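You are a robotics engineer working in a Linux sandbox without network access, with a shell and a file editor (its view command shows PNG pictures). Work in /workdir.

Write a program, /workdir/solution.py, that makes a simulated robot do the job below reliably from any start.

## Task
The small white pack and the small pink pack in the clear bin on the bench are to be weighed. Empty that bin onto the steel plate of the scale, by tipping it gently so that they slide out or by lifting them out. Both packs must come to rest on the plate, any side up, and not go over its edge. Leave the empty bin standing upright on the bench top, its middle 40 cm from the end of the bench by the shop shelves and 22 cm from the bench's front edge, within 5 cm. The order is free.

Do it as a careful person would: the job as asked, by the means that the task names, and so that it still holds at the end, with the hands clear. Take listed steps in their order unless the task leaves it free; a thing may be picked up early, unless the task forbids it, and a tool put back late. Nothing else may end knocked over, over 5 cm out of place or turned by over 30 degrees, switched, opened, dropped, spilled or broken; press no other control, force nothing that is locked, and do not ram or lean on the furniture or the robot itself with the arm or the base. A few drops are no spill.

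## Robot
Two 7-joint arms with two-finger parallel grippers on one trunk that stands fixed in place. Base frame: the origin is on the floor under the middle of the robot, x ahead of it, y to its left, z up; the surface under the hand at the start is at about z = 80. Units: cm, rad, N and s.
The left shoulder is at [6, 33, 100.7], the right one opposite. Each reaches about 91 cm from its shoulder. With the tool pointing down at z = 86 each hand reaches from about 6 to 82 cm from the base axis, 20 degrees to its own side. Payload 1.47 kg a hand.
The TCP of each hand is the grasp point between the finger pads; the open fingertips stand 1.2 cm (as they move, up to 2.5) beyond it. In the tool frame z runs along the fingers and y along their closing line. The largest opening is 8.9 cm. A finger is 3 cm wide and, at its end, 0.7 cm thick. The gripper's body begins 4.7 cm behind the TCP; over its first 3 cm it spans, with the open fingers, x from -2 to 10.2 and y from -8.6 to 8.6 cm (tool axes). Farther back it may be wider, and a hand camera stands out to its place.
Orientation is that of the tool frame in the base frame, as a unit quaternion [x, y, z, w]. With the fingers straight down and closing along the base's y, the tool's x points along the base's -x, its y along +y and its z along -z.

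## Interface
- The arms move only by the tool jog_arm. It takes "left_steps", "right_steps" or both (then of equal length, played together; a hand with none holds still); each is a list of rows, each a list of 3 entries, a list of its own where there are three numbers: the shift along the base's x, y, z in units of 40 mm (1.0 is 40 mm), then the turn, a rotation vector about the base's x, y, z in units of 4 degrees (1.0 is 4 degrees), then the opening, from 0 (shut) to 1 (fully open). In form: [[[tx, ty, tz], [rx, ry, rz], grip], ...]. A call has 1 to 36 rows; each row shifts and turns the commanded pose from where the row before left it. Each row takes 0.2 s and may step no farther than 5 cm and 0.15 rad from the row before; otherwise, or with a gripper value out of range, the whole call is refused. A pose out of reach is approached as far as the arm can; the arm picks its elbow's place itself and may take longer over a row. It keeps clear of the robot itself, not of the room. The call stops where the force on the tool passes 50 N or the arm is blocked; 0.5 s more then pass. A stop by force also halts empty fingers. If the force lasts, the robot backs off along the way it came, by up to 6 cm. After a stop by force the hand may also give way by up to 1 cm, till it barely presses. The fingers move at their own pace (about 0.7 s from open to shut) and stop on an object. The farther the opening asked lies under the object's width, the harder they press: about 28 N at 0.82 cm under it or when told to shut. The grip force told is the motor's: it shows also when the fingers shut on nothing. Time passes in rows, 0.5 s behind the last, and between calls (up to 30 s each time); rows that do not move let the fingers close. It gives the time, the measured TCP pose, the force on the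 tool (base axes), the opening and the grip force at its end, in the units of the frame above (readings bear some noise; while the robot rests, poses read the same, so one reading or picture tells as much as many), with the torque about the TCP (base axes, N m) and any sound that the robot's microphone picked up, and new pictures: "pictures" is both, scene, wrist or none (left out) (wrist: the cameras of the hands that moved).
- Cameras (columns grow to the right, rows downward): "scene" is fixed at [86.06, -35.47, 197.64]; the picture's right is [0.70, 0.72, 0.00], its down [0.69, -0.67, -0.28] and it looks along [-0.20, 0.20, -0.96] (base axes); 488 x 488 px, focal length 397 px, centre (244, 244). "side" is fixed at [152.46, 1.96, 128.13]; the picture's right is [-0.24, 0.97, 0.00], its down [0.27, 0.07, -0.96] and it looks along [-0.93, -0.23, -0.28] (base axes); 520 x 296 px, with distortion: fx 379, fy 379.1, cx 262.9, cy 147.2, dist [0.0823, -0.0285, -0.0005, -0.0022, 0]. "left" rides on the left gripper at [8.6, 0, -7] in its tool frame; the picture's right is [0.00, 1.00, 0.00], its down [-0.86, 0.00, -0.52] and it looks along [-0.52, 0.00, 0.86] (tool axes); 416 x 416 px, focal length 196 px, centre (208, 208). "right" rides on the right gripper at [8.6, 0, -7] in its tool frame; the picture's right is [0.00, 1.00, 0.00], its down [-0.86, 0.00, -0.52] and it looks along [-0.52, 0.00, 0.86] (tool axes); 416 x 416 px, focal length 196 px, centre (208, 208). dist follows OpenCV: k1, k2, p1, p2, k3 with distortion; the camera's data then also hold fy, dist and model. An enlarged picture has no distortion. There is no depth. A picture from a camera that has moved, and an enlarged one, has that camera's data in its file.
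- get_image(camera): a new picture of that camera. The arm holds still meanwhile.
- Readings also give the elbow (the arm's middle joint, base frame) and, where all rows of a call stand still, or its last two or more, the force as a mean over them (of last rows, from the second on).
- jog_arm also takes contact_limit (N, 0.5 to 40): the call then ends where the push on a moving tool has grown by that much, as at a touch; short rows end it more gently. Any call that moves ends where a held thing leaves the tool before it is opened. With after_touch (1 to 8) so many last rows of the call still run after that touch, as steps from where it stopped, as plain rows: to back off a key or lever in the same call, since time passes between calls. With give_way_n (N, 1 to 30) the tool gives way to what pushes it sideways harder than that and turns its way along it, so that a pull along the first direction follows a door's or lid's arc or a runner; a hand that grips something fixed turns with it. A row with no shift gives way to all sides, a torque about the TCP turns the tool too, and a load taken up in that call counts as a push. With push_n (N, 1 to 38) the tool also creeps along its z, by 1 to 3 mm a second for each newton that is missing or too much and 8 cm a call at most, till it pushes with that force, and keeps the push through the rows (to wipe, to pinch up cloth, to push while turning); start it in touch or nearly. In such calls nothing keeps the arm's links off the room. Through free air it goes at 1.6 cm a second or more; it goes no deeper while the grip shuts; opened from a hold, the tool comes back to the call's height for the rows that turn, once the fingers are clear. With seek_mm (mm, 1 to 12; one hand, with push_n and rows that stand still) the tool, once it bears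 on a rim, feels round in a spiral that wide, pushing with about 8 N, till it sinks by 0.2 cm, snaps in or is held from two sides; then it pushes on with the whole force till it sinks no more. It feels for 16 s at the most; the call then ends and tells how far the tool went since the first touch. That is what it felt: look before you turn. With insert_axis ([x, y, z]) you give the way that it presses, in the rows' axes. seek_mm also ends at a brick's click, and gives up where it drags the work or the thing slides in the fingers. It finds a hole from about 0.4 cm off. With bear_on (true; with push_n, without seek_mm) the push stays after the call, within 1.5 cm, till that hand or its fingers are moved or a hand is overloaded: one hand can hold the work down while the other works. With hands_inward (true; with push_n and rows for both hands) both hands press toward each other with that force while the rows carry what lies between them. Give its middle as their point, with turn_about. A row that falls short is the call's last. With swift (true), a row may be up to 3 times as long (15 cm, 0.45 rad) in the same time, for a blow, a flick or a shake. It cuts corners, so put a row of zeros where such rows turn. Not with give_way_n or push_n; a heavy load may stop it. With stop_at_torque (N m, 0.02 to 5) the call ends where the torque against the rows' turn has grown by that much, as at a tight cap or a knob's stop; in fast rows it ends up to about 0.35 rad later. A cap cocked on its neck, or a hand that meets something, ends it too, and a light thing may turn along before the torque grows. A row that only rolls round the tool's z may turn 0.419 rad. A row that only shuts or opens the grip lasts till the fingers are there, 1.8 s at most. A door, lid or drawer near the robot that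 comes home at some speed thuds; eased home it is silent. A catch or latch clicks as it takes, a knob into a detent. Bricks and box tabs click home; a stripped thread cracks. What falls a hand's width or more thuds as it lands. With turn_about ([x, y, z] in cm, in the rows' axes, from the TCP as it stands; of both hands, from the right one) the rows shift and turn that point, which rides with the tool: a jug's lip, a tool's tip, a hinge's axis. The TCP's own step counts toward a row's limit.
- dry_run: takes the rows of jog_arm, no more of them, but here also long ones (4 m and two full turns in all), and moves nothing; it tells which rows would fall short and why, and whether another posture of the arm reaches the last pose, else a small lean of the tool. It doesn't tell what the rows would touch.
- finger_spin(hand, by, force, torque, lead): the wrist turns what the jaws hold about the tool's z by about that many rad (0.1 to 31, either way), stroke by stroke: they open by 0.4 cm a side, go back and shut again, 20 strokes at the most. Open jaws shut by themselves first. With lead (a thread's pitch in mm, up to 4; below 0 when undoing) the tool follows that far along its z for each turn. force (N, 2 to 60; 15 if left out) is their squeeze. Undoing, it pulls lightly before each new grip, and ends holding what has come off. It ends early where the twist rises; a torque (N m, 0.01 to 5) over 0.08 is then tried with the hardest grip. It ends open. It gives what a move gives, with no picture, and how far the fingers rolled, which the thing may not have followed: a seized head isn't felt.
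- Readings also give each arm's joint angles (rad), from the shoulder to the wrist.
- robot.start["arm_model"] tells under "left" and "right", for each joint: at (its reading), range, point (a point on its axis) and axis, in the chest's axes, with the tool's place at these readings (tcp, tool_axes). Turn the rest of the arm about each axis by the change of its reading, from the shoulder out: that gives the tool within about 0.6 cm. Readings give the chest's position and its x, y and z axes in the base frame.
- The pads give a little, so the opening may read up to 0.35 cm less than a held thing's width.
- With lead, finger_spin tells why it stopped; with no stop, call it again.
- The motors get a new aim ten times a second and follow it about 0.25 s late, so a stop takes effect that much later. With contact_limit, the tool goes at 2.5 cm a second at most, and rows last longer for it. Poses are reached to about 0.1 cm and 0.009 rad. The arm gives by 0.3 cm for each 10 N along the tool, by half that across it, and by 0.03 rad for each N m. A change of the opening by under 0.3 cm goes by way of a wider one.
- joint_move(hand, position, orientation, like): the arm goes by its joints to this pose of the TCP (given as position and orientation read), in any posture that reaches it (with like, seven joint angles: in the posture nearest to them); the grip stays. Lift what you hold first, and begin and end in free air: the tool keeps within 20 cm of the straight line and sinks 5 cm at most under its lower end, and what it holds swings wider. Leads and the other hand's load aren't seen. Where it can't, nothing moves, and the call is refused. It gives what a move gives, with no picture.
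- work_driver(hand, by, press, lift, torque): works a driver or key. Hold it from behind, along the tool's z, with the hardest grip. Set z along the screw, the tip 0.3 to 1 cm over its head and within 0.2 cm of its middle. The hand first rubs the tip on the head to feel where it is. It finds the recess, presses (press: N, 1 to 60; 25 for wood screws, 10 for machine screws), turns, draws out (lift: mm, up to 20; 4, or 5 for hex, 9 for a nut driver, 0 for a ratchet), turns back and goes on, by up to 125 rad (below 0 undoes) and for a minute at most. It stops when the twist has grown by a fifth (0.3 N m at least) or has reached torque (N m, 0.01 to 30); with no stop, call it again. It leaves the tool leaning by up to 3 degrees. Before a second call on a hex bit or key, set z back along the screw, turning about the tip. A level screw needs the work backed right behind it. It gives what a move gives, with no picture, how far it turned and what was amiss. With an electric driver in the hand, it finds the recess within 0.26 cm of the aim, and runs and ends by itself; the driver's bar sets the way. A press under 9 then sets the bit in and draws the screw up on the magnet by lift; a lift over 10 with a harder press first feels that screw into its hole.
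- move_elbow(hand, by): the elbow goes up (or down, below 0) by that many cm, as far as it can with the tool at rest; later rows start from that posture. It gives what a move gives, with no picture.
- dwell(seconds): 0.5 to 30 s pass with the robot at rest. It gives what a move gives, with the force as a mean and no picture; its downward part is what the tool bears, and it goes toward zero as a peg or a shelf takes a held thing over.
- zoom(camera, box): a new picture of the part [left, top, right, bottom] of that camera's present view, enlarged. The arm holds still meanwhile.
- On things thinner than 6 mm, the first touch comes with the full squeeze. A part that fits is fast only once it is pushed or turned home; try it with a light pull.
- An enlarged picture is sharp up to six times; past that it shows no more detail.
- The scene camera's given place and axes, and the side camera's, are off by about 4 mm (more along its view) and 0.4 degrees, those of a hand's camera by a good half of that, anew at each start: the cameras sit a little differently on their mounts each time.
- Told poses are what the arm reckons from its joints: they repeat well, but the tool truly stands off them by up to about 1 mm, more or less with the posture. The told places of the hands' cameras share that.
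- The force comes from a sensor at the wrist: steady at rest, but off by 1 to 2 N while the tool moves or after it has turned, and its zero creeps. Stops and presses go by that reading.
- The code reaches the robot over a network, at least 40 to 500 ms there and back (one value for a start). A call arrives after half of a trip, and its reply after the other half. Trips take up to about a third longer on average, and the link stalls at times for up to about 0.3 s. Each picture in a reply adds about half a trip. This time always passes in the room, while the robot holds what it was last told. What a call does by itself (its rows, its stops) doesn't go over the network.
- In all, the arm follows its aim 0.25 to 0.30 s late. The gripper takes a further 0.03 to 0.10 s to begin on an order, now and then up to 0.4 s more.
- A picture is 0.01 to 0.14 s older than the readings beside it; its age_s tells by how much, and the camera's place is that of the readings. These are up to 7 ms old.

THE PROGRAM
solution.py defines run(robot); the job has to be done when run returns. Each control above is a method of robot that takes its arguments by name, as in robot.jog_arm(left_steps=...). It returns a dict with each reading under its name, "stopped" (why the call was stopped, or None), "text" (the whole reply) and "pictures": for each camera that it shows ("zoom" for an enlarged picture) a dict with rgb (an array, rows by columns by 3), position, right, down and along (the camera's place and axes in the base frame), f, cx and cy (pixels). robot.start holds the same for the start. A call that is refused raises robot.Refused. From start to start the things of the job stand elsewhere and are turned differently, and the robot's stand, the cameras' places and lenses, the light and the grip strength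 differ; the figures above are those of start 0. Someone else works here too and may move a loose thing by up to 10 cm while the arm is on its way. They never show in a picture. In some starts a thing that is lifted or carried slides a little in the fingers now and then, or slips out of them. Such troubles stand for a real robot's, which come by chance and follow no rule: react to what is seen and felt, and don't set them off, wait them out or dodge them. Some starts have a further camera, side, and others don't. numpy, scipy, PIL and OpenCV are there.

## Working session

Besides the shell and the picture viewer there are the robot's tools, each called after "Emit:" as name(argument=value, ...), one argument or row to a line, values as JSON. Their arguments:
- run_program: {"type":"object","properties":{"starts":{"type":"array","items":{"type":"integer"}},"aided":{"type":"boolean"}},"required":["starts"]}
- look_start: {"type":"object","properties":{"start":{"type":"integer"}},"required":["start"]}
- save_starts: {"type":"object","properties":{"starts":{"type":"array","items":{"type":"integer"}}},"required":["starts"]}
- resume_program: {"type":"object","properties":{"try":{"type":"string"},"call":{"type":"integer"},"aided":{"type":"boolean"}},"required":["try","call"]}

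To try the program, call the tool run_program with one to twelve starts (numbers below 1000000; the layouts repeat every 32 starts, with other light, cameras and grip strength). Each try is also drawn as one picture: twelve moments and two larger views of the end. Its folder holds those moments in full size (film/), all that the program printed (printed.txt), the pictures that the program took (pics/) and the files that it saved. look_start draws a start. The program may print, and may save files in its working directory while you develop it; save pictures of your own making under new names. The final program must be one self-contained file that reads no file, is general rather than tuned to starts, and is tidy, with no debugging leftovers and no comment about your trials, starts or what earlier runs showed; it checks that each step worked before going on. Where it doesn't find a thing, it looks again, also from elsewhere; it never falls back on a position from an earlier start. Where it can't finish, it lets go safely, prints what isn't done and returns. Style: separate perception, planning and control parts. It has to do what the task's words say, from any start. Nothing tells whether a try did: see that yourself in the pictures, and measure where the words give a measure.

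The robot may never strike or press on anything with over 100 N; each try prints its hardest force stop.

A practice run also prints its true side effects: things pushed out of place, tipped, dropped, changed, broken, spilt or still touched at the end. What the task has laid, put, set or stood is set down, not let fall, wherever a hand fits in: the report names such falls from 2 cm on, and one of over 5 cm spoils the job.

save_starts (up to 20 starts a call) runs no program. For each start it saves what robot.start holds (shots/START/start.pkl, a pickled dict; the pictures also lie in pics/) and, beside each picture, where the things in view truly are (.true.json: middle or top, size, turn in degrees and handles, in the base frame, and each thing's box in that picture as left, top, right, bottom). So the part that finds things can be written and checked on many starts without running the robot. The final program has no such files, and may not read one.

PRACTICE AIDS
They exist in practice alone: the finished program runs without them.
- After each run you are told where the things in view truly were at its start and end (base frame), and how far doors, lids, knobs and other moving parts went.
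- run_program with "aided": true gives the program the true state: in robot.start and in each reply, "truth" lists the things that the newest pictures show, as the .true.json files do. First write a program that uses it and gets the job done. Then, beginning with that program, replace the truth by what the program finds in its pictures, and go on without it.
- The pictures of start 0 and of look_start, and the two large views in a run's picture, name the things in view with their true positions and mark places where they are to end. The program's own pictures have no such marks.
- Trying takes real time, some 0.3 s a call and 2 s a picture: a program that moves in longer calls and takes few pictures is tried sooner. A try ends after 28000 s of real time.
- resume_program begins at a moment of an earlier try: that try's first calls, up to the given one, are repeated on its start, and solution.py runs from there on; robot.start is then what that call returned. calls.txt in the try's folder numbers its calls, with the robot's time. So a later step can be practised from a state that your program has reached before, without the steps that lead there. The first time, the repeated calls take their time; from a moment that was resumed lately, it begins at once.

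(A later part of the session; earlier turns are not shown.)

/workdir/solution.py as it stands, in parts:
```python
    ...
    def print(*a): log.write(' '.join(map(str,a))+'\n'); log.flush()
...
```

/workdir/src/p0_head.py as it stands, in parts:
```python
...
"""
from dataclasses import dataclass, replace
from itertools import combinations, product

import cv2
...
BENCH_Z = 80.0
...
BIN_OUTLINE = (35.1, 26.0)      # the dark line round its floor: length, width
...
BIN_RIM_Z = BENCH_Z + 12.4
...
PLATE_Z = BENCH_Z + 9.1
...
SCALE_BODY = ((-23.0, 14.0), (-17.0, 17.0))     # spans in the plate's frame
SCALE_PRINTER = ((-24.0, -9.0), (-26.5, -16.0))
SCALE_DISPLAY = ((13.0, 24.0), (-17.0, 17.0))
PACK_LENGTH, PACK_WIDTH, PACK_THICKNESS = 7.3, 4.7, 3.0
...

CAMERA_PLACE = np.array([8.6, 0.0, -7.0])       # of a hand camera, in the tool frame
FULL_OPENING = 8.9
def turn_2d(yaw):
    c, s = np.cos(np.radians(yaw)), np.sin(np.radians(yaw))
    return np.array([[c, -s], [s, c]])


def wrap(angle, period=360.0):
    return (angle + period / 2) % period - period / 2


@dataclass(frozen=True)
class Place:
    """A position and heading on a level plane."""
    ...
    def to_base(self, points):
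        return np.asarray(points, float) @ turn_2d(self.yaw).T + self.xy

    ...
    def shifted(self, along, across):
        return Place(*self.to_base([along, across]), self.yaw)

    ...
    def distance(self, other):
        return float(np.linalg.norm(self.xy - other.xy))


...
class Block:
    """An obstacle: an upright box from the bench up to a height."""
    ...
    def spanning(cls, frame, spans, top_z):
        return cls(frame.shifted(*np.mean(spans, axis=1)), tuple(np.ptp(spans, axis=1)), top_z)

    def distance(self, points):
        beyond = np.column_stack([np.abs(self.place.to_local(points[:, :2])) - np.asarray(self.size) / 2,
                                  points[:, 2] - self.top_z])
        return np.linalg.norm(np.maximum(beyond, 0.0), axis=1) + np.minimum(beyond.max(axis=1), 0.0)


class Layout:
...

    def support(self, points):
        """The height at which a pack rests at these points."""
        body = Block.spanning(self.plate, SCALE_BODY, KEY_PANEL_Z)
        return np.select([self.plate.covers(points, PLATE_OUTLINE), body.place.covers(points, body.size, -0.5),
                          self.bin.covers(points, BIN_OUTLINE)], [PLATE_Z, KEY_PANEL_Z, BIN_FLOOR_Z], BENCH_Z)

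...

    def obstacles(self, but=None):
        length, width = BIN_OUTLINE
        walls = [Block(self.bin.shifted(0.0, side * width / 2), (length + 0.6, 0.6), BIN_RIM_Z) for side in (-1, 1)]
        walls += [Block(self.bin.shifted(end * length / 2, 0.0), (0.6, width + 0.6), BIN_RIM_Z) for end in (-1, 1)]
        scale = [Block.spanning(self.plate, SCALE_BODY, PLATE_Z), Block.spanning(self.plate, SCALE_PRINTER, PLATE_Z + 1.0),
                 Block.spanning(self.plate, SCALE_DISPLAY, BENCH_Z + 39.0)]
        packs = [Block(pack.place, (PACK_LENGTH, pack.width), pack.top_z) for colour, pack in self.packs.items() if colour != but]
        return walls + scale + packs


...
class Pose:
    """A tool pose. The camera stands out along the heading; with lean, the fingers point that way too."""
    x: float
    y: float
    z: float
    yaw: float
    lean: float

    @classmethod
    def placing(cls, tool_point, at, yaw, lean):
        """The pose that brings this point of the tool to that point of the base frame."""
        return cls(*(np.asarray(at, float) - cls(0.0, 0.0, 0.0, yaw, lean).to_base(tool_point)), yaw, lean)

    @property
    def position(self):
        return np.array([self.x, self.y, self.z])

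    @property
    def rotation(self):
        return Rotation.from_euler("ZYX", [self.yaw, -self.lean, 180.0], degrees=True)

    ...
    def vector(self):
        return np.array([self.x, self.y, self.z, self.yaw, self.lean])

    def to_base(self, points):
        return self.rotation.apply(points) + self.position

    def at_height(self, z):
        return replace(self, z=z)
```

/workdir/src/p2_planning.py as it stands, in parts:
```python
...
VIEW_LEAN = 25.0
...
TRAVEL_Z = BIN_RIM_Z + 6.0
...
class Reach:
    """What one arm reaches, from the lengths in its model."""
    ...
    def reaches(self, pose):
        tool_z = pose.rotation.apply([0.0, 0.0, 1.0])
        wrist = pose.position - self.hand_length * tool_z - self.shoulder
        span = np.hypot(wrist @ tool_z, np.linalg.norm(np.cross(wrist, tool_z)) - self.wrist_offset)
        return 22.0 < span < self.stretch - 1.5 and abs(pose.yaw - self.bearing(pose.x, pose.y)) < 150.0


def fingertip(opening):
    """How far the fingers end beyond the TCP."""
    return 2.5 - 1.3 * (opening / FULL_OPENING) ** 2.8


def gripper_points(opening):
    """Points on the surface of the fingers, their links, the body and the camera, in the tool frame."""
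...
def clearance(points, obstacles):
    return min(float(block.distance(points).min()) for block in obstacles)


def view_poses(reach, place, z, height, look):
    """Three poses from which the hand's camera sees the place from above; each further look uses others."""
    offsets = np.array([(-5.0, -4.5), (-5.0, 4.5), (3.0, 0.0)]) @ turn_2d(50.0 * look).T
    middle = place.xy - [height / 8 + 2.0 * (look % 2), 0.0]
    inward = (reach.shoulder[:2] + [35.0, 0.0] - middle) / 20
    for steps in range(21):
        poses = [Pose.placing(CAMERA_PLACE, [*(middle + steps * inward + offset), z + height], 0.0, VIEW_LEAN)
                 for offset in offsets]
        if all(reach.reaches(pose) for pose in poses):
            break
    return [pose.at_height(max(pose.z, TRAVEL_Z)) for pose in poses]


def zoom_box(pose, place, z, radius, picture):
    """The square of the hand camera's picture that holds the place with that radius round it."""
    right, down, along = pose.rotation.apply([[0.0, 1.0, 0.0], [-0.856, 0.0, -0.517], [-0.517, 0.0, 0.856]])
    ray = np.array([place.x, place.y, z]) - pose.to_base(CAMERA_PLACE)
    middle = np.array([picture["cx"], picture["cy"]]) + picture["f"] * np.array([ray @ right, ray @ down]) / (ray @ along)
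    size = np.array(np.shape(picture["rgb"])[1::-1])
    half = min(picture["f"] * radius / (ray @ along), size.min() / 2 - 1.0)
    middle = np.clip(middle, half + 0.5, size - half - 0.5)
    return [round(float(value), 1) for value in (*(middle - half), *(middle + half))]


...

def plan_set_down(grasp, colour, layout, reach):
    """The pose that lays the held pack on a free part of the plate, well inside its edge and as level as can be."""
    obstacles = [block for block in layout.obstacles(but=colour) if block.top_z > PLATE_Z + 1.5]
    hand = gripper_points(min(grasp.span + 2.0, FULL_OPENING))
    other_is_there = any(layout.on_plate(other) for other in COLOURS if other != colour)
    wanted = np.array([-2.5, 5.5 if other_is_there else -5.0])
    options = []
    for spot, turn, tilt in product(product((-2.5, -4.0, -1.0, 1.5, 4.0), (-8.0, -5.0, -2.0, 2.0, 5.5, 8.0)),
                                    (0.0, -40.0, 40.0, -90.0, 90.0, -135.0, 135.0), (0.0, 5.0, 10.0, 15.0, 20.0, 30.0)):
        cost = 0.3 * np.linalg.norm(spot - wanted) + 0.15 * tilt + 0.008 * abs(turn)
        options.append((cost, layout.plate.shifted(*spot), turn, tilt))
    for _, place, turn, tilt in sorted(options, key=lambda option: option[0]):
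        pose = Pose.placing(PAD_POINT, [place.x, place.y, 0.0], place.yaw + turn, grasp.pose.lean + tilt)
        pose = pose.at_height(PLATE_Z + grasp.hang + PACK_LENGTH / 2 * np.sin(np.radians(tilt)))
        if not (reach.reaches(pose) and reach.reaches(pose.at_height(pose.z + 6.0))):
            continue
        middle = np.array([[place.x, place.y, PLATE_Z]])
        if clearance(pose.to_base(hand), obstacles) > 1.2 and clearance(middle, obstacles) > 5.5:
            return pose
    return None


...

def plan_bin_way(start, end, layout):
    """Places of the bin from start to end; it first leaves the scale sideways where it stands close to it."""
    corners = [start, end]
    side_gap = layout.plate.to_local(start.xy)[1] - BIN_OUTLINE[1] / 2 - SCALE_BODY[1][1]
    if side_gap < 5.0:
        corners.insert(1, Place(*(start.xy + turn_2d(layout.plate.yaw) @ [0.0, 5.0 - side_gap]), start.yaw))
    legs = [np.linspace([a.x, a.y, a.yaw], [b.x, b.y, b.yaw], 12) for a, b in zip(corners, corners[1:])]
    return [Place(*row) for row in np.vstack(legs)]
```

View /workdir/start0/pics/000_scene.png

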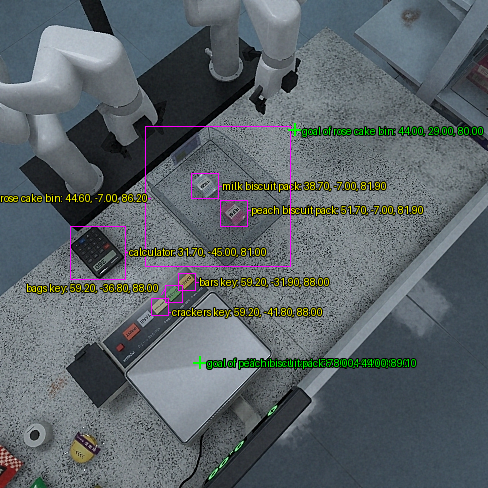

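```bash
cd /workdir && cat dev/e1.py dev/e2.py dev/e3.py dev/mont.py dev/trace.py; ls runs runs/008_*; cat solution.py
```

```text
from lib import *
import json
for d in sorted(glob.glob('runs/00[56]_*')):
    P=pickle.load(open(d+'/rec.pkl','rb'))
    def get(tag,c,k=0):
        p,T=[(p,T) for t,cc,p,T in P if t==tag and cc==c][k]; return View(p,c!='scene'),T
    T=P[-1][3]; pl=np.array(T['scale platter']['top'][:2])
    f=lambda r,t:'%.2f %5.1f %5.1f %5.1f |'%(r[0],*(r[1].xy-t),r[1].yaw)
    out=d[5:]+' '; t0=time.time()
    out+=' plate '+f(find_plate([get('scale','right')[0]],Place(70,-40),25,np.arange(-15,16,3)),pl)
    out+=f(find_plate([get('up','right',1)[0]],Place(70,-40),25,np.arange(-15,16,3)),pl)
    V=[get('bin%d'%k,'right')[0] for k in range(3)]; b=get('bin2','right')[1]['rose cake bin']['centre'][:2]+np.array([0.1,0])
    out+=' bin '+f(find_bin(V,Place(50,0),20,np.arange(-15,16,3)),b)+f(find_bin(V[2:],Place(50,0),20,np.arange(-15,16,3)),b)
    b=get('upbin','left')[1]['rose cake bin']['centre'][:2]+np.array([0.1,0])
    out+=f(find_bin([get('upbin','left')[0],get('upbin','right')[0]],Place(*b),10,np.arange(-15,16,3)),b)
    print(out,'%.1fs'%(time.time()-t0))
for s in range(32):
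    st=pickle.load(open(f'shots/{s}/start.pkl','rb')); T={}
    for c in st['pictures']:
        for t in json.load(open(f'shots/{s}/pics/000_{c}.true.json'))['things']: T[t['name']]=t
    pl=np.array(T['scale platter'].get('top',T['scale platter'].get('centre'))[:2]); b=T['rose cake bin']['centre'][:2]+np.array([0.1,0])
    v=View(st['pictures']['scene'],False); t0=time.time()
    print(s,f(find_plate([v],Place(65,-20),50,np.arange(-15,16,3)),pl),f(find_bin([v],Place(55,0),45,np.arange(-15,16,3)),b),f(find_bin([View(st['pictures'][h],True) for h in('left','right')],Place(55,0),45,np.arange(-15,16,3)),b),'%.1fs'%(time.time()-t0))
from lib import *
sets=[]
for d in sorted(glob.glob('runs/008_*')):
    P=pickle.load(open(d+'/rec.pkl','rb'))
    L=[(t,p,T) for t,c,p,T in P if t in('pack_right','bin_right','plate_right')]
    for i in range(0,len(L),3): sets.append((d[5:]+L[i][0][:4],[View(p,True) for t,p,T in L[i:i+3]],L[i+2][2]))
for d in sorted(glob.glob('runs/00[56]_*')):
    P=pickle.load(open(d+'/rec.pkl','rb'))
    L=[(t,p,T) for t,c,p,T in P if t in('bin0','bin1','bin2')]
    for i in range(0,3,3): sets.append((d[5:]+'wide',[View(p,True) for t,p,T in L[i:i+3]],L[i+2][2]))
ims=[]
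for name,V,T in sets:
    t0=time.time()
    v=V[2]; z=v.position[2]-(30 if 'wide' not in name else 38)
    d=v.axes.T@np.linalg.inv(v.lens)@[208,208,1]; c=v.position+d*(z-v.position[2])/d[2]
    onplate=z>86
    g=Grid(Place(c[0],c[1]),11 if 'pack' in name else 22,0.125)
    st=Stereo(V,g,z)
    if not onplate: lev=st.bench_level()-80
    foot=89.1 if onplate else 80.3
    C=pack_candidates(st,foot+lev,(89.1 if onplate else 80)+lev,np.ones((g.size,g.size),bool),4)
    out='%s lev %.1f'%(name,lev)
    for p in C:
        m=None
        for n in('milk biscuit pack','peach biscuit pack'):
            t=T[n]
            if np.linalg.norm(p.place.xy-t['centre'][:2])<3: m=t
        if m: out+=' | %s %.2f d(%.1f %.1f %.0f) h%.1f/%.1f'%(m['name'][0],p.score,*(p.place.xy-m['centre'][:2]),wrap(p.place.yaw-m['yaw']-90,180),p.top_z-p.foot_z,np.diff(m['foot_top_z'])[0])
        else: out+=' | x %.2f'%p.score
    print(out,'%.1fs'%(time.time()-t0))
from lib import *
st=pickle.load(open('shots/0/start.pkl','rb'))
reach=Reach(st['arm_model']['right'],np.array(st['chest position'])); print(vars(reach))
L=Layout(); L.plate=Place(83,-49); L.bin=Place(55,4.5)
for b,pl in [((55,4.5),(83,-49)),((55,13.4),(83,-39)),((40.7,-7),(78,-44)),((45,16),(73,-39)),((65,13.4),(83,-39)),((55,23),(83,-39))]:
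    L.bin=Place(*b); L.plate=Place(*pl)
    L.packs={'white':Pack('white',Place(b[0]-6,b[1]),4.7,80.4,83.4,1),'pink':Pack('pink',Place(b[0]+7,b[1]),4.7,80.4,83.4,1)}
    for c in COLOURS:
        t0=time.time(); g=plan_grasp(L.packs[c],L,reach)
        if g is None: print(b,c,None); continue
        e=plan_set_down(g,c,L,reach); w=plan_carry(g.pose,e,c,L)
        print(b,c,g.pose.vector.round(1),g.opening,e.vector.round(1),all(reach.reaches(p) for p in w),round(w[0].z,1),round(w[-1].z,1),'%.1f'%(time.time()-t0))
        L.packs[c]=Pack(c,Place(e.x,e.y),4.7,89.1,92.1,1)
L.bin=Place(50,0); L.plate=Place(78,-44); rng=np.random.default_rng(0); n=0; bad=[]
while n<60:
    p=Pack('pink',Place(50+rng.uniform(-16,16),rng.uniform(-12,12),rng.uniform(-90,90)),4.7,80.4,83.4,1)
    if not L.bin.covers(p.corners,BIN_OUTLINE,-0.2).all(): continue
    n+=1; L.packs={'pink':p}; g=plan_grasp(p,L,reach)
    if g is None: bad.append((round(p.place.x-50,1),round(p.place.y,1),round(p.place.yaw)))
print(len(bad),bad)
import pickle,sys,numpy as np,cv2
def mont(ims,n):
    h=max(i.shape[0] for i in ims);w=max(i.shape[1] for i in ims)
    rows=(len(ims)+n-1)//n
    M=np.zeros((rows*h,n*w,3),np.uint8)
    for k,i in enumerate(ims): M[k//n*h:k//n*h+i.shape[0],k%n*w:k%n*w+i.shape[1]]=i
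    return M
if __name__=='__main__':
  for g in range(4):
    ims=[]
    for s in range(g*8,g*8+8):
        d=pickle.load(open(f'shots/{s}/start.pkl','rb'))
        i=d['pictures']['scene']['rgb'][:,:,::-1].copy()
        cv2.putText(i,str(s),(5,25),0,0.8,(0,255,255),2)
        ims.append(i)
    cv2.imwrite(f'dev/scene{g}.png',mont(ims,4))
import sys,re
for d in sys.argv[1:]:
    print('==',d); last={}
    L=open(d+'/log.txt').read().split('\n'); tag=''
    for l in L:
        if l.startswith('     >>'):
            if 'changed by as much' not in l: print('   ',tag,l[:220])
        elif l.startswith('       ['):
            for n,c,y,t in eval(l):
                if n in('milk','peac','rose'):
                    if n in last and max(abs(a-b) for a,b in zip(c,last[n]))>0.35 and tag not in('lift','carry','lower','liftbin','carrybin','lowerbin'): print('   ',tag,n,last[n],'->',c,y,t)
                    if tag in('lift','carry','lower') and c[2]>86.5 and n!='rose' and (n not in last or c!=last[n]): print('   ',tag,n,'rel',[round(a-b,1) for a,b in zip(c,rp)],y,t,end=';')
                    last[n]=c
        elif l:
            tag=l.split()[0]; rp=eval(re.search(r"\('r', (\[.*?\])",l).group(1))
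            if tag in('carrybin',): print('\n   ',re.findall(r"\('(.)', \[.*?\], (.*?), (.*?), (\[.*?\])",l))
runs:
003_start30
004_start0
005_start0
006_start1
006_start10
006_start13
006_start15
006_start22
006_start27
006_start30
006_start4
007_start101
007_start54
008_start101
008_start54

runs/008_start101:
calls.txt
film
film.png
log.txt
pics
printed.txt
rec.pkl
solution.py

runs/008_start54:
calls.txt
film
film.png
log.txt
pics
printed.txt
rec.pkl
solution.py
import numpy as np, pickle
from scipy.spatial.transform import Rotation as R
def project(p,X):
    d=np.asarray(X,float)-p['position']
    return np.array([p['cx']+p['f']*d@p['right']/(d@p['along']),p['cy']+p['f']*d@p['down']/(d@p['along'])])
def att(yaw,lean): return R.from_euler('ZYX',[yaw,-lean,180],degrees=True)
def run(robot):
    log=open('log.txt','w')
    def print(*a): log.write(' '.join(map(str,a))+'\n'); log.flush()
    st=dict(robot.start); pics=[]; T={}
    def upd(r,tag):
        st.update(r)
        for t in r.get('truth',[]):
            if 'size' in t: T[t['name']]=t
        for c,p in r.get('pictures',{}).items(): pics.append((tag,c,p,{k:dict(v) for k,v in T.items()}))
        if 'time' in r:
            print(tag,r['time'],'STOP' if r['stopped'] else '',r['stopped'],*[(h[0],r[h+'_position'],r[h+'_opening'],r[h+'_gripper_force'],r[h+'_wrist_force'],r[h+'_joint angles']) for h in('left','right')])
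            known=('time','left_','right_','chest','left joints','right joints')
            for l in r['text'].split('\n'):
                if not l.startswith(known): print('     >>',l)
            print('      ',[(n[:4],t['centre'],t['yaw'],t['tilt']) for n,t in T.items() if 'pack' in n or 'bin' in n])
    upd(robot.start,'start')
    G={'left':1.0,'right':1.0}
    def move(tag,goals,step=3,still=0,**k):
        D={}
        for h,(pos,rot) in goals.items():
            p0=np.array(st[h+'_position']);r0=R.from_quat(st[h+'_orientation'])
            D[h]=(np.array(pos)-p0,(rot*r0.inv()).as_rotvec())
        n=max(2,int(np.ceil(max(max(np.linalg.norm(d)/step,np.linalg.norm(w)/0.1) for d,w in D.values()))))
        n=min(n,36-still)
        rows={h+'_steps':[[list(d/n/4),list(np.degrees(w)/n/4),G[h]]]*n+[[[0,0,0],[0,0,0],G[h]]]*still for h,(d,w) in D.items()}
        r=robot.jog_arm(**rows,**k); upd(r,tag); return r
    def grip(tag,hs,g,**k):
        for h in hs: G[h]=g
        r=robot.jog_arm(**{h+'_steps':[[[0,0,0],[0,0,0],g]] for h in hs},**k); upd(r,tag)
    def zoom(tag,c,box):
        upd(robot.zoom(camera=c,box=box),tag+'_'+c)
    # roll
    rows={}
    for h in G:
        j7=st[h+'_joint angles'][6]; ax=robot.start['arm_model'][h]['axis'][6][2]
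        s=-np.sign(j7)*np.sign(ax)
        rows[h+'_steps']=[[[0,0,(118-st[h+'_position'][2])/4/12],[0,0,s*15/4],1.0]]*12
    rows={h:[[[0,0,(118-st[h[:-6]+'_position'][2])/4/24],[0,0,v[0][1][2]/2],1.0]]*24 for h,v in rows.items()}
    upd(robot.jog_arm(**rows),'roll')

    import random
    rnd=random.Random(int(robot.start['left_position'][0]*100))
    def zoomat(tag,c,p,X,h):
        u=project(p,X); u=np.clip(u,h+.01,np.array([520,296] if c=='side' else [416,416])-h-.01); zoom(tag,c,[u[0]-h,u[1]-h,u[0]+h,u[1]+h])
    def scan(tag,c,rad):
        for k,(dx,dy) in enumerate([(-9,-5),(-9,5),(0,0)]):
            cam=np.array([c[0]+dx,c[1]+dy,c[2]+30]); A=att(0,25)
            move(tag,{'right':(cam-A.apply([8.6,0,-7]),A)})
            A=R.from_quat(st['right_orientation'])
            p=dict(position=np.array(st['right_position'])+A.apply([8.6,0,-7]),right=A.apply([0,1,0]),down=A.apply([-.856,0,-.517]),along=A.apply([-.517,0,.856]),f=195.8,cx=208,cy=208)
            zoomat(tag,'right',p,c,rad*196/30)
    move('survey',{'left':([35,50,115],att(0,20)),'right':([60,-5,110],att(0,0))},pictures='both')
    if not hasattr(run,'x'):
        sd=robot.start['pictures']['side']
        zoomat('g0','side',sd,[60,-5,119],65)
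        grip('g',['right'],0.55); zoomat('g1','side',sd,[60,-5,119],65)
        grip('g',['right'],0.0); zoomat('g2','side',sd,[60,-5,119],65)
        grip('g',['right'],1.0)
        move('g',{'right':([60,-5,110],att(90,0))}); zoomat('g3','side',sd,[60,-5,119],65)
    move('scale',{'right':([60,-44,115],att(0,25))},pictures='wrist')
    pl=np.array(T['scale platter']['top']); b=np.array(T['rose cake bin']['centre'])
    scan('bin',[b[0],b[1],80],22)
    spots={'milk biscuit pack':[([b[0]-6,b[1],80.4],'bin'),([pl[0]-26,pl[1]+5,80],'x'),([b[0]+25,pl[1]+28,80],'bench'),([pl[0]-3,pl[1]+6,89.1],'plate')],
           'peach biscuit pack':[([b[0]+4,b[1],80.4],'bin'),([pl[0]-3,pl[1]-6,89.1],'plate')]}
    for name in ('peach biscuit pack','milk biscuit pack'):
      for (sp,kind) in spots[name]:
        if kind=='x': continue
        if kind=='bench': sp=[min(sp[0],pl[0]-2),pl[1]+27,80]
        if kind=='bench' and sp[0]<b[0]+24: continue
        t=T[name]; c=np.array(t['centre']); yaw=(t['yaw']+180)%180-90
        print('PACK',t)
        move('pre',{'right':([c[0],c[1],98],att(yaw,15))})
        move('down',{'right':([c[0],c[1],t['foot_top_z'][0]+2.7],att(yaw,15))},step=1,contact_limit=6)
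        grip('close',['right'],0.0)
        move('lift',{'right':([c[0],c[1],100],att(yaw,15))},step=2,pictures='wrist')
        if st['right_opening']<2:
            grip('open',['right'],1.0); continue
        y2=rnd.uniform(-70,70); ln=rnd.choice([15,15,60,75]) if kind!='plate' else 20
        move('carry',{'right':([sp[0],sp[1],100],att(y2/ (1 if ln<30 else 3),ln))})
        if kind=='plate': move('low',{'right':([sp[0],sp[1],96],att(y2,ln))})
        grip('open',['right'],1.0)
        move('x',{'right':([sp[0]-5,sp[1],105],att(0,25))},pictures='wrist')
        c=np.array(T[name]['centre'])
        scan('pack',[c[0]+rnd.uniform(-2,2),c[1]+rnd.uniform(-2,2),c[2]-1.5],11)
        if kind=='bin': scan('bin',[b[0],b[1],80],22)
    scan('plate',[pl[0]-4,pl[1],89],20)
    pickle.dump(pics,open('rec.pkl','wb'))
```

```bash
cd /workdir && python - <<'E'
import re
p='src/p0_head.py'; s=open(p).read()
s=s.replace('''from dataclasses import dataclass, replace
from itertools import combinations, product
''','''from collections import Counter
from dataclasses import dataclass, replace
from functools import partial
from itertools import combinations, product
''')
s=s.replace('''CAMERA_PLACE = np.array''','''HANDS = ("left", "right")
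CAMERA_PLACE = np.array''')
s=s.replace('''    lean: float

    @classmethod
    def placing''','''    lean: float
    roll: float = 0.0

    @classmethod
    def placing''')
s=s.replace("[self.yaw, -self.lean, 180.0]","[self.yaw, -self.lean, 180.0 + self.roll]")
s=s.replace("np.array([self.x, self.y, self.z, self.yaw, self.lean])","np.array([self.x, self.y, self.z, self.yaw, self.lean, self.roll])")
s=s.replace('''    def at_height(self, z):
        return replace(self, z=z)
''','''    def at_height(self, z):
        return replace(self, z=z)

    def raised(self, by):
        return replace(self, z=self.z + by)
''')
s=s.replace('''    def support(self, points):''','''    def bin_is_placed(self):
        return self.bin.distance(self.bin_goal) < 2.0

    def support(self, points):''')
open(p,'w').write(s)

p='src/p2_planning.py'; s=open(p).read()
a=s.index('def view_poses'); b=s.index('def zoom_box')
s=s[:a]+'''def view_poses(reach, place, z, height, look, obstacles):
    """Three poses from which the hand's camera sees the place from above; each further look uses others."""
    offsets = np.array([(-5.0, -4.5), (-5.0, 4.5), (3.0, 0.0)]) @ turn_2d(50.0 * look).T
    middle = place.xy - [height / 8 + 2.0 * (look % 2), 0.0]
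    inward = (reach.shoulder[:2] + [35.0, 0.0] - middle) / 20
    hand = gripper_points(FULL_OPENING)
    for steps in range(21):
        poses = [Pose.placing(CAMERA_PLACE, [*(middle + steps * inward + offset), z + height], 0.0, VIEW_LEAN)
                 for offset in offsets]
        poses = [pose.at_height(max(pose.z, TRAVEL_Z)) for pose in poses]
        if all(reach.reaches(pose) and clearance(pose.to_base(hand), obstacles) > 3.0 for pose in poses):
            break
    return poses


def search_areas(layout, last_seen):
    """Where a pack may have got to, the nearest to where it was last seen first."""
    around = [layout.plate.shifted(along, across) for along, across in product((-38.0, -8.0), (30.0, 62.0))]
    areas = [layout.bin, layout.plate, layout.plate.shifted(-36.0, 2.0)]
    areas += [area for area in around if area.distance(layout.bin) > 8.0]
    return sorted(areas, key=last_seen.distance)


'''+s[b:]
s=s.replace('''    return min(float(block.distance(points).min()) for block in obstacles)''','''    return min((float(block.distance(points).min()) for block in obstacles), default=np.inf)''')
s=s.replace("reach.reaches(pose.at_height(pose.z + 6.0))","reach.reaches(pose.raised(6.0))")
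s=s.replace('''def plan_set_down(''','''def plan_drag(pack, layout, reach):
    """Start and end of a stroke of the shut fingers that draws a pack out of a corner of the bin, or None."""
    walls = [block for block in layout.obstacles(but=pack.colour) if block.top_z > pack.top_z + 2.0]
    points = gripper_points(0.0)
    inward = (layout.bin.xy - pack.place.xy) / max(layout.bin.distance(pack.place), 1.0)
    options = []
    for yaw, lean in product(np.arange(-135.0, 136.0, 15.0), (-30.0, -20.0, 0.0, 20.0, 30.0, 40.0)):
        start = Pose.placing([0.0, 0.0, fingertip(0.0)], [pack.place.x, pack.place.y, pack.top_z], yaw, lean)
        start = start.raised(1.5 * abs(np.sin(np.radians(lean))))
        end = replace(start, x=start.x + 6.0 * inward[0], y=start.y + 6.0 * inward[1])
        if all(reach.reaches(pose) for pose in (start, end, start.at_height(TRAVEL_Z))):
            room = min(clearance(pose.to_base(points), walls) for pose in (start, end))
            if room > 0.4:
                options.append((0.02 * abs(lean - 10.0) + 0.003 * abs(yaw) - min(room, 1.6), start, end))
    return min(options, key=lambda option: option[0])[1:] if options else None


def plan_set_down(''')
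s=s.replace('''def plan_bin_way(''','''def plan_rim_opening(poses, layout):
    """The widest opening at which the fingers outside the bin keep clear of the scale."""
    for opening in (5.5, 4.0, 3.0):
        if all(clearance(pose.to_base(gripper_points(opening)), layout.scale_blocks()) > 0.6 for pose in poses.values()):
            return opening
    return 2.2


def plan_nearer_place(layout, reach):
    """A place for the bin a hand's width nearer to the arm that empties it."""
    toward = reach.shoulder[:2] - layout.bin.xy
    x, y = layout.bin.xy + 10.0 * toward / np.linalg.norm(toward)
    front = layout.bin.x if layout.corner is None else layout.corner.x + BIN_OUTLINE[0] / 2 + 1.0
    return Place(max(x, front), max(y, layout.plate.y + SCALE_BODY[1][1] + BIN_OUTLINE[1] / 2 + 5.0), layout.bin.yaw)


def plan_bin_way(''')
open(p,'w').write(s)

p='src/p0_head.py'; s=open(p).read()
a=s.index('    def obstacles('); b=s.index('@dataclass(frozen=True)\nclass Pose')
s=s[:a]+'''    def scale_blocks(self):
        parts = (SCALE_BODY, PLATE_Z), (SCALE_PRINTER, PLATE_Z + 1.0), (SCALE_DISPLAY, BENCH_Z + 39.0)
        return [Block.spanning(self.plate, spans, top_z) for spans, top_z in parts]

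    def obstacles(self, but=None):
        length, width = BIN_OUTLINE
        walls = [Block(self.bin.shifted(0.0, side * width / 2), (length + 0.6, 0.6), BIN_RIM_Z) for side in (-1, 1)]
        walls += [Block(self.bin.shifted(end * length / 2, 0.0), (0.6, width + 0.6), BIN_RIM_Z) for end in (-1, 1)]
        packs = [Block(pack.place, (PACK_LENGTH, pack.width), pack.top_z) for colour, pack in self.packs.items() if colour != but]
        return walls + self.scale_blocks() + packs


'''+s[b:]
open(p,'w').write(s)
E
cat > src/p3_control.py <<'E'

# ======================================================================================
# Control
# ======================================================================================

ROW_SHIFT, ROW_TURN = 4.0, 4.0      # the units of a row
MOST_ROWS = 36
BRISK, STEADY, CREEP = 4.0, 2.5, 0.4    # cm in a row
HOMES = {"left": Pose(34.0, 42.0, 114.0, 0.0, 5.0), "right": Pose(42.0, -28.0, 114.0, 0.0, 20.0)}


class Setback(Exception):
    """A step did not work out; it may when it is tried again."""


def rows_along(ways, speed):
    """For each hand the [shift, turn] of the rows that follow its way in step with the others, easing in and out."""
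    vectors = {hand: np.array([pose.vector for pose in way]) for hand, way in ways.items()}
    legs = np.diff(list(vectors.values()), axis=1)
    durations = np.maximum(np.linalg.norm(legs[..., :3], axis=-1) / speed, np.linalg.norm(legs[..., 3:], axis=-1) / 7.0)
    marks = np.concatenate([[0.0], np.cumsum(durations.max(axis=0) + 1e-6)])
    numbers = np.arange(1, int(marks[-1]) + 4)
    pace = np.minimum(np.minimum(numbers, numbers[::-1]), 3)
    times = np.concatenate([[0.0], np.cumsum(pace) / pace.sum() * marks[-1]])
    rows = {}
    for hand, way in vectors.items():
        poses = [Pose(*vector) for vector in np.column_stack([np.interp(times, marks, column) for column in way.T])]
        rows[hand] = [[((b.position - a.position) / ROW_SHIFT).tolist(),
                       ((b.rotation * a.rotation.inv()).as_rotvec(degrees=True) / ROW_TURN).tolist()]
                      for a, b in zip(poses, poses[1:])]
    return rows


class Arms:
    """Moves the hands and keeps their latest readings."""

    def __init__(self, robot):
        self.robot = robot
        self.readings = dict(robot.start)
        self.grips = dict.fromkeys(HANDS, 1.0)
        chest = np.array(robot.start["chest position"], float)
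        self.reach = {hand: Reach(robot.start["arm_model"][hand], chest) for hand in HANDS}

    def pose(self, hand):
        """The measured pose; its heading tells which way round the last joint is wound."""
        x, y, z = self.readings[f"{hand}_position"]
        yaw, pitch, roll = Rotation.from_quat(self.readings[f"{hand}_orientation"]).as_euler("ZYX", degrees=True)
        rough = self.reach[hand].heading_at(x, y, self.joints(hand)[6])
        return Pose(x, y, z, rough + wrap(yaw - rough), -pitch, wrap(roll - 180.0))

    def joints(self, hand):
        return self.readings[f"{hand}_joint angles"]

    def opening(self, hand):
        return self.readings[f"{hand}_opening"]

    def upward_force(self, hand):
        return self.readings[f"{hand}_wrist_force"][2]

    def grips_something(self, hand):
        return self.grips[hand] == 0.0 and self.opening(hand) > 0.15

    def _jog(self, rows, **options):
        steps = {f"{hand}_steps": [[shift, turn, self.grips[hand]] for shift, turn in rows[hand]] for hand in rows}
        self.readings.update(self.robot.jog_arm(**steps, **options))
        return self.readings["stopped"]

    def follow(self, ways, speed, **options):
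        """Makes the steps of these ways from where the hands are; gives why that was stopped, or None."""
        rows = rows_along(ways, speed)
        for first in range(0, len(next(iter(rows.values()))), MOST_ROWS):
            stopped = self._jog({hand: rows[hand][first:first + MOST_ROWS] for hand in rows}, **options)
            if stopped:
                return stopped
        return None

    def hold_still(self, hands, rows=4):
        self._jog({hand: [[[0.0] * 3, [0.0] * 3]] * rows for hand in hands})

    def set_opening(self, hands, opening):
        self.grips.update(dict.fromkeys(hands, min(opening / FULL_OPENING, 1.0)))
        self.hold_still(hands, rows=1)

    def move(self, ways, speed=BRISK):
        """Takes the hands through these poses in free air, and checks that they arrive."""
        stopped = self.follow({hand: [self.pose(hand), *way] for hand, way in ways.items()}, speed)
        if stopped:
            raise Setback(f"a move was stopped: {stopped}")
        for hand, way in ways.items():
            miss = self.pose(hand).vector - way[-1].vector
            if np.linalg.norm(miss[:3]) > 0.8 or np.linalg.norm(miss[3:]) > 3.0:
                raise Setback(f"the {hand} hand did not get to its pose")

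    def travel(self, goals, opening=FULL_OPENING):
        """Takes empty hands to these poses over the top of the things on the bench."""
        self.rise(goals)
        self.grips.update(dict.fromkeys(goals, opening / FULL_OPENING))
        self.move({hand: [pose] for hand, pose in goals.items()})

    def shift_height(self, changes, speed, **options):
        return self.follow({hand: [self.pose(hand), self.pose(hand).raised(by)] for hand, by in changes.items()}, speed, **options)

    def rise(self, hands):
        changes = {hand: TRAVEL_Z - self.pose(hand).z for hand in hands if self.pose(hand).z < TRAVEL_Z - 1.0}
        if changes and self.shift_height(changes, STEADY):
            raise Setback("a hand was stopped on its way up")

    def feel_down(self, hands, z, force):
        """Lowers the hands to that height or until one is pushed with that force; gives how far above it they end."""
        self.shift_height({hand: z - self.pose(hand).z for hand in hands}, CREEP, contact_limit=force)
        return max(self.pose(hand).z for hand in hands) - z

    def go_home(self, hands):
        self.travel({hand: HOMES[hand] for hand in hands})

    def untwist(self, hand):
        """Brings an arm whose joints have wound up back to its plain posture."""
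        joints = self.joints(hand)
        if max(abs(joints[2]), abs(joints[4])) < 1.7:
            return
        home = HOMES[hand]
        self.rise([hand])
        self.follow({hand: [self.pose(hand), home]}, BRISK)
        plain = self.reach[hand].plain_joints(home, joints)
        self.readings.update(self.robot.joint_move(hand=hand, position=home.position.tolist(),
                                                   orientation=home.rotation.as_quat().tolist(), like=plain))

    def let_go(self):
        """Sets down whatever is held, opens the fingers and takes the hands up."""
        holding = [hand for hand in HANDS if self.grips_something(hand)]
        if holding:
            self.feel_down(holding, BENCH_Z + 2.0, 6.0)
        for hand in HANDS:
            if self.grips[hand] == 0.0:
                self.set_opening([hand], self.opening(hand) + 2.5)
        self.rise(HANDS)
E
python - <<'E'
import pickle,numpy as np
st=pickle.load(open('/workdir/shots/0/start.pkl','rb'))
for h in('left','right'):
    m=st['arm_model'][h]
    for k,v in m.items(): print(h,k,np.round(v,2).tolist())
E
grep -h -E "^(lower|down|lowerbin|liftbin|closebin|carrybin|straddle) " runs/006_start30/log.txt | cut -c1-520; grep -h ">>" runs/00*/log.txt | cut -c1-150 | sed 's/[0-9.]\+/N/g' | sort | uniq -c | sort -rn | head -20
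```

```text
left at [0.64, -0.26, -0.2, 2.0, -0.05, 1.4, -2.69]
left range [[-3.05, 3.05], [-2.02, 2.06], [-3.05, 3.05], [-0.05, 3.16], [-3.05, 3.05], [-1.66, 3.11], [-3.05, 3.05]]
left point [[6.0, 33.0, 0.0], [6.0, 33.0, 0.0], [-0.08, 37.52, 28.3], [4.54, 35.4, 29.63], [36.24, 20.38, 31.32], [36.24, 20.38, 31.32], [43.05, 17.05, 21.61]]
left axis [[0.0, 0.0, -1.0], [0.6, 0.8, 0.0], [0.21, -0.15, -0.97], [0.43, 0.9, -0.05], [-0.89, 0.43, 0.17], [0.44, 0.9, 0.0], [0.0, -0.0, 1.0]]
down 28.6  None ('l', [34.96, 50.01, 114.87], 8.88, 0.2, [1.6, -1.5, -2.1], [0.328, -0.904, -0.55, 2.194, -0.389, 1.41, -0.117]) ('r', [51.95, -15.6, 82.94], 8.88, 0.0, [0.1, 0.1, 0.4], [-1.536, -0.408, 2.002, 2.403, 0.654, 0.305, -0.051])
lower 40.2 STOP stopped in row 7 (right hand): the force on the tool changed by as much as was asked; the commanded pose now lies on the row's line, as far along as the tool got ('l', [34.96, 50.01, 114.87], 8.88, 0.0, [1.6, -1.4, -2.0], [0.328, -0.904, -0.55, 2.194, -0.387, 1.41, -0.117]) ('r', [69.0, -52.95, 92.05], 4.71, 27.7, [0.0, -0.1, 0.8], [-2.782, -0.654, 2.253, 1.621, 0.824, 0.873, -0.817])
down 57.2  None ('l', [34.97, 50.01, 114.87], 8.88, 0.1, [1.7, -1.2, -1.9], [0.328, -0.904, -0.55, 2.194, -0.387, 1.41, -0.117]) ('r', [39.01, -15.53, 83.01], 8.88, 0.0, [0.4, 0.2, 0.0], [-1.855, 0.26, 2.297, 2.752, -0.983, 0.407, 1.316])
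lower 69.0 STOP stopped in row 7 (right hand): the force on the tool changed by as much as was asked; the commanded pose now lies on the row's line, as far along as the tool got ('l', [34.97, 50.01, 114.86], 8.88, 0.1, [1.6, -1.8, -2.1], [0.328, -0.904, -0.55, 2.194, -0.387, 1.41, -0.117]) ('r', [68.98, -42.02, 91.82], 4.71, 27.4, [-0.1, 0.1, 1.1], [-1.072, 0.71, 1.126, 1.756, -0.829, 0.808, 0.344])
straddle 82.5  None ('l', [44.95, -2.5, 89.88], 5.28, 0.1, [0.0, 0.0, 0.0], [0.586, 0.183, 0.199, 2.061, -0.222, 0.784, 0.93]) ('r', [44.93, -28.71, 89.8], 5.28, 0.0, [0.0, 0.3, 0.1], [-1.965, 0.532, 2.105, 2.553, -0.693, 0.817, 0.634])
closebin 84.2  None ('l', [44.95, -2.5, 89.89], 0.39, 26.2, [-0.3, 0.2, 0.1], [0.586, 0.183, 0.199, 2.061, -0.222, 0.785, 0.929]) ('r', [44.92, -28.72, 89.81], 0.39, 26.0, [-0.4, -0.1, -0.1], [-1.967, 0.532, 2.105, 2.553, -0.693, 0.817, 0.635])
liftbin 86.4  None ('l', [44.91, -2.46, 91.25], 0.39, 25.9, [0.1, -0.4, -4.2], [0.588, 0.164, 0.201, 2.044, -0.216, 0.826, 0.923]) ('r', [44.91, -28.68, 91.35], 0.39, 26.4, [-0.4, 0.7, -3.8], [-1.977, 0.572, 2.14, 2.532, -0.684, 0.873, 0.63])
carrybin 92.3  None ('l', [38.94, 37.2, 91.18], 0.45, 26.7, [-1.1, -2.5, -10.8], [0.208, -0.581, -0.344, 2.761, -0.281, 0.764, 0.079]) ('r', [39.02, 10.98, 91.44], 0.45, 26.3, [1.3, 2.7, 2.5], [-1.496, -0.307, 2.405, 1.939, 0.112, 0.852, 0.887])
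lowerbin 95.1  None ('l', [39.03, 37.59, 89.95], 0.39, 26.4, [-3.8, 9.4, -3.1], [0.218, -0.548, -0.394, 2.772, -0.255, 0.717, 0.033]) ('r', [39.08, 11.38, 91.38], 0.39, 26.4, [-6.6, -0.7, 31.6], [-1.478, -0.339, 2.393, 1.908, 0.098, 0.874, 0.899])
     16      >> stopped in row N (right hand): the force on the tool changed by as much as was asked; the commanded pose now lies on the row's line, as far al
      6      >> heard: thud
      1      >> right hand out of reach, approached as far as the arm can: row N (row N: the arm is stretched; short by N cm and N rad)
      1      >> right hand out of reach, approached as far as the arm can: row N (row N: joint N at its end (N is at the shoulder); short by N cm and N raTraceback (most recent call last):
  File "<stdin>", line 5, in <module>
    return _wrapfunc(a, 'round', decimals=decimals, out=out)
    return _wrapit(obj, method, *args, **kwds)
    result = getattr(arr, method)(*args, **kwds)
numpy._core._exceptions._UFuncOutputCastingError: Cannot cast ufunc 'multiply' output from dtype('float64') to dtype('bool') with casting rule 'same_kind'
```

```bash
cd /workdir && python - <<'E'
import pickle,numpy as np
st=pickle.load(open('/workdir/shots/0/start.pkl','rb'))
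for h in('left','right'):
    m=st['arm_model'][h]
    for k,v in m.items(): print(h,k,v if k not in('point','axis','tool_axes','tcp','at') else np.round(v,2).tolist())
for s in range(32):
    st=pickle.load(open(f'/workdir/shots/{s}/start.pkl','rb'))
    print(s,[ (st[h+'_position'],np.round(st[h+'_joint angles'],1).tolist()) for h in('left','right')]) if s%4==0 else None
E
grep -h -E "^(roll|survey|scale|bin2|upbin) " runs/006_start30/log.txt runs/006_start1/log.txt | sed 's/\[[-0-9.]*, [-0-9.]*, [-0-9.]*\], \[/[/g' | cut -c1-300
```

```text
left at [0.64, -0.26, -0.2, 2.0, -0.05, 1.4, -2.69]
left range [[-3.05433, 3.05433], [-2.02458, 2.05949], [-3.05433, 3.05433], [-0.05236, 3.15905], [-3.05433, 3.05433], [-1.65806, 3.10669], [-3.05433, 3.05433]]
left point [[6.0, 33.0, 0.0], [6.0, 33.0, 0.0], [-0.08, 37.52, 28.3], [4.54, 35.4, 29.63], [36.24, 20.38, 31.32], [36.24, 20.38, 31.32], [43.05, 17.05, 21.61]]
left axis [[0.0, 0.0, -1.0], [0.6, 0.8, 0.0], [0.21, -0.15, -0.97], [0.43, 0.9, -0.05], [-0.89, 0.43, 0.17], [0.44, 0.9, 0.0], [0.0, -0.0, 1.0]]
left slides [False, False, False, False, False, False, False]
left tcp [43.04, 17.06, 6.63]
left tool_axes [[-1.0, -0.0, 0.0], [-0.0, 1.0, 0.0], [-0.0, 0.0, -1.0]]
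right at [1.21, -0.55, -0.47, 1.9, -0.25, 1.74, -2.38]
right range [[-3.05433, 3.05433], [-2.02458, 2.05949], [-3.05433, 3.05433], [-0.05236, 3.15905], [-3.05433, 3.05433], [-1.65806, 3.10669], [-3.05433, 3.05433]]
right point [[6.0, -33.0, 0.0], [6.0, -33.0, 0.0], [0.63, -47.43, 24.93], [4.26, -44.55, 27.38], [29.13, -23.5, 40.5], [29.13, -23.5, 40.5], [34.64, -18.27, 30.8]]
right axis [[0.0, 0.0, 1.0], [-0.94, 0.35, 0.0], [-0.18, -0.49, 0.85], [-0.7, 0.67, 0.24], [0.71, 0.68, 0.17], [-0.69, 0.72, -0.0], [0.0, -0.0, -1.0]]
right slides [False, False, False, False, False, False, False]
right tcp [34.64, -18.27, 15.82]
right tool_axes [[-1.0, 0.0, -0.0], [0.0, 1.0, -0.0], [0.0, -0.0, -1.0]]
0 [([43.03, 17.05, 107.34], [0.6, -0.3, -0.2, 2.0, -0.1, 1.4, -2.7]), ([34.64, -18.28, 116.53], [1.2, -0.6, -0.5, 1.9, -0.2, 1.7, -2.4])]
4 [([35.45, 16.64, 117.84], [0.8, -0.4, -0.2, 1.8, -0.1, 1.7, -2.5]), ([35.24, -17.03, 111.86], [1.2, -0.6, -0.5, 2.0, -0.2, 1.6, -2.4])]
8 [([35.01, 17.59, 112.62], [1.1, -0.6, -0.4, 2.0, -0.2, 1.6, -2.4]), ([37.09, -12.54, 117.67], [1.0, -0.3, -0.3, 1.7, -0.1, 1.7, -2.5])]
12 [([37.51, 11.19, 107.34], [0.7, -0.3, -0.1, 2.1, -0.0, 1.4, -2.5]), ([40.33, -22.65, 110.01], [1.4, -0.6, -0.7, 2.0, -0.4, 1.6, -2.4])]
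16 [([33.73, 19.9, 117.85], [1.3, -0.6, -0.5, 1.9, -0.3, 1.8, -2.3]), ([49.6, -8.57, 108.21], [0.1, 0.1, 0.4, 1.6, -0.0, 1.4, -2.6])]
20 [([33.31, 20.6, 115.77], [1.2, -0.6, -0.4, 2.0, -0.3, 1.7, -2.4]), ([37.7, -10.65, 111.44], [0.9, -0.3, -0.2, 1.9, -0.1, 1.5, -2.5])]
24 [([35.11, 17.21, 114.58], [1.3, -0.6, -0.5, 2.0, -0.3, 1.7, -2.3]), ([45.07, -19.79, 107.13], [1.8, -0.7, -1.1, 1.9, -0.6, 1.6, -2.3])]
28 [([36.32, 14.69, 113.69], [0.8, -0.4, -0.2, 1.9, -0.1, 1.6, -2.5]), ([35.91, -15.64, 110.35], [1.1, -0.5, -0.4, 2.1, -0.2, 1.5, -2.4])]
roll 5.5  None ('l', [38.47, 7.54, 118.09], 8.88, 0.0, [0.51, -0.154, 0.136, 1.588, 0.019, 1.705, 0.646]) ('r', [48.07, -44.09, 117.95], 8.88, 0.1, [-0.728, -0.079, 0.438, 1.504, 0.035, 1.712, -0.288])
survey 9.3  None ('l', [34.95, 50.01, 114.89], 8.88, 0.1, [0.328, -0.906, -0.55, 2.194, -0.389, 1.41, -0.115]) ('r', [45.09, -44.97, 117.95], 8.88, 0.2, [-0.766, -0.618, 0.243, 2.155, 0.454, 1.134, -0.632])
scale 14.2  None ('l', [34.97, 50.01, 114.87], 8.88, 0.1, [0.328, -0.904, -0.552, 2.194, -0.389, 1.41, -0.115]) ('r', [65.89, -44.05, 112.1], 8.88, 0.0, [-0.733, 0.059, 0.538, 1.747, 0.094, 0.813, -0.251])
bin2 21.4  None ('l', [34.98, 50.0, 114.86], 8.88, 0.1, [0.328, -0.904, -0.55, 2.194, -0.389, 1.41, -0.115]) ('r', [47.03, -15.64, 107.97], 8.88, 0.1, [-0.665, -0.738, 0.876, 2.236, 0.55, 1.019, -0.01])
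bin2 50.9  None ('l', [34.96, 50.01, 114.86], 8.88, 0.1, [0.328, -0.904, -0.55, 2.194, -0.387, 1.41, -0.117]) ('r', [46.91, -15.65, 108.04], 8.88, 0.0, [-1.81, 0.552, 2.477, 2.224, -0.686, 1.098, 0.922])
upbin 99.7  None ('l', [38.88, 36.74, 101.47], 4.41, 0.0, [0.23, -0.675, -0.295, 2.508, -0.182, 1.127, 0.061]) ('r', [38.88, 10.24, 100.06], 4.41, 0.0, [-1.438, -0.232, 2.34, 1.766, 0.017, 1.131, 0.904])
roll 5.4  None ('l', [34.06, 19.18, 117.85], 8.88, 0.0, [0.367, -0.482, 0.061, 1.881, 0.026, 1.737, 0.421]) ('r', [37.31, -11.76, 117.9], 8.88, 0.0, [0.485, -0.269, 0.089, 1.705, 0.021, 1.703, 0.574])
survey 8.5  None ('l', [34.96, 50.05, 114.99], 8.88, 0.0, [0.248, -0.86, -0.518, 2.19, -0.328, 1.395, -0.176]) ('r', [45.08, -45.02, 117.95], 8.88, 0.0, [0.356, -0.71, -0.49, 2.161, -0.284, 1.089, -0.052])
scale 11.6  None ('l', [34.97, 49.98, 115.02], 8.88, 0.0, [0.246, -0.862, -0.515, 2.192, -0.33, 1.393, -0.175]) ('r', [66.03, -43.96, 112.17], 8.88, 0.0, [0.532, 0.08, -0.773, 1.735, 0.234, 0.833, -0.335])
bin2 19.9  None ('l', [35.01, 49.99, 115.01], 8.88, 0.2, [0.246, -0.86, -0.517, 2.19, -0.328, 1.393, -0.176]) ('r', [46.87, 9.08, 108.04], 8.88, 0.0, [0.745, 0.152, 0.19, 1.642, -0.419, 1.115, 1.072])
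bin2 49.1  None ('l', [35.01, 49.99, 115.0], 8.88, 0.1, [0.246, -0.86, -0.517, 2.19, -0.328, 1.393, -0.176]) ('r', [46.9, 9.0, 107.94], 8.88, 0.0, [0.206, 0.199, 0.796, 1.644, -0.546, 1.148, 1.147])
upbin 93.5  None ('l', [39.1, 47.57, 102.09], 4.41, 0.1, [0.124, -0.613, -0.473, 2.423, -0.246, 1.107, -0.197]) ('r', [39.15, 20.58, 101.75], 4.41, 0.1, [0.576, 0.581, 0.745, 1.264, -0.562, 1.389, 1.314])
```

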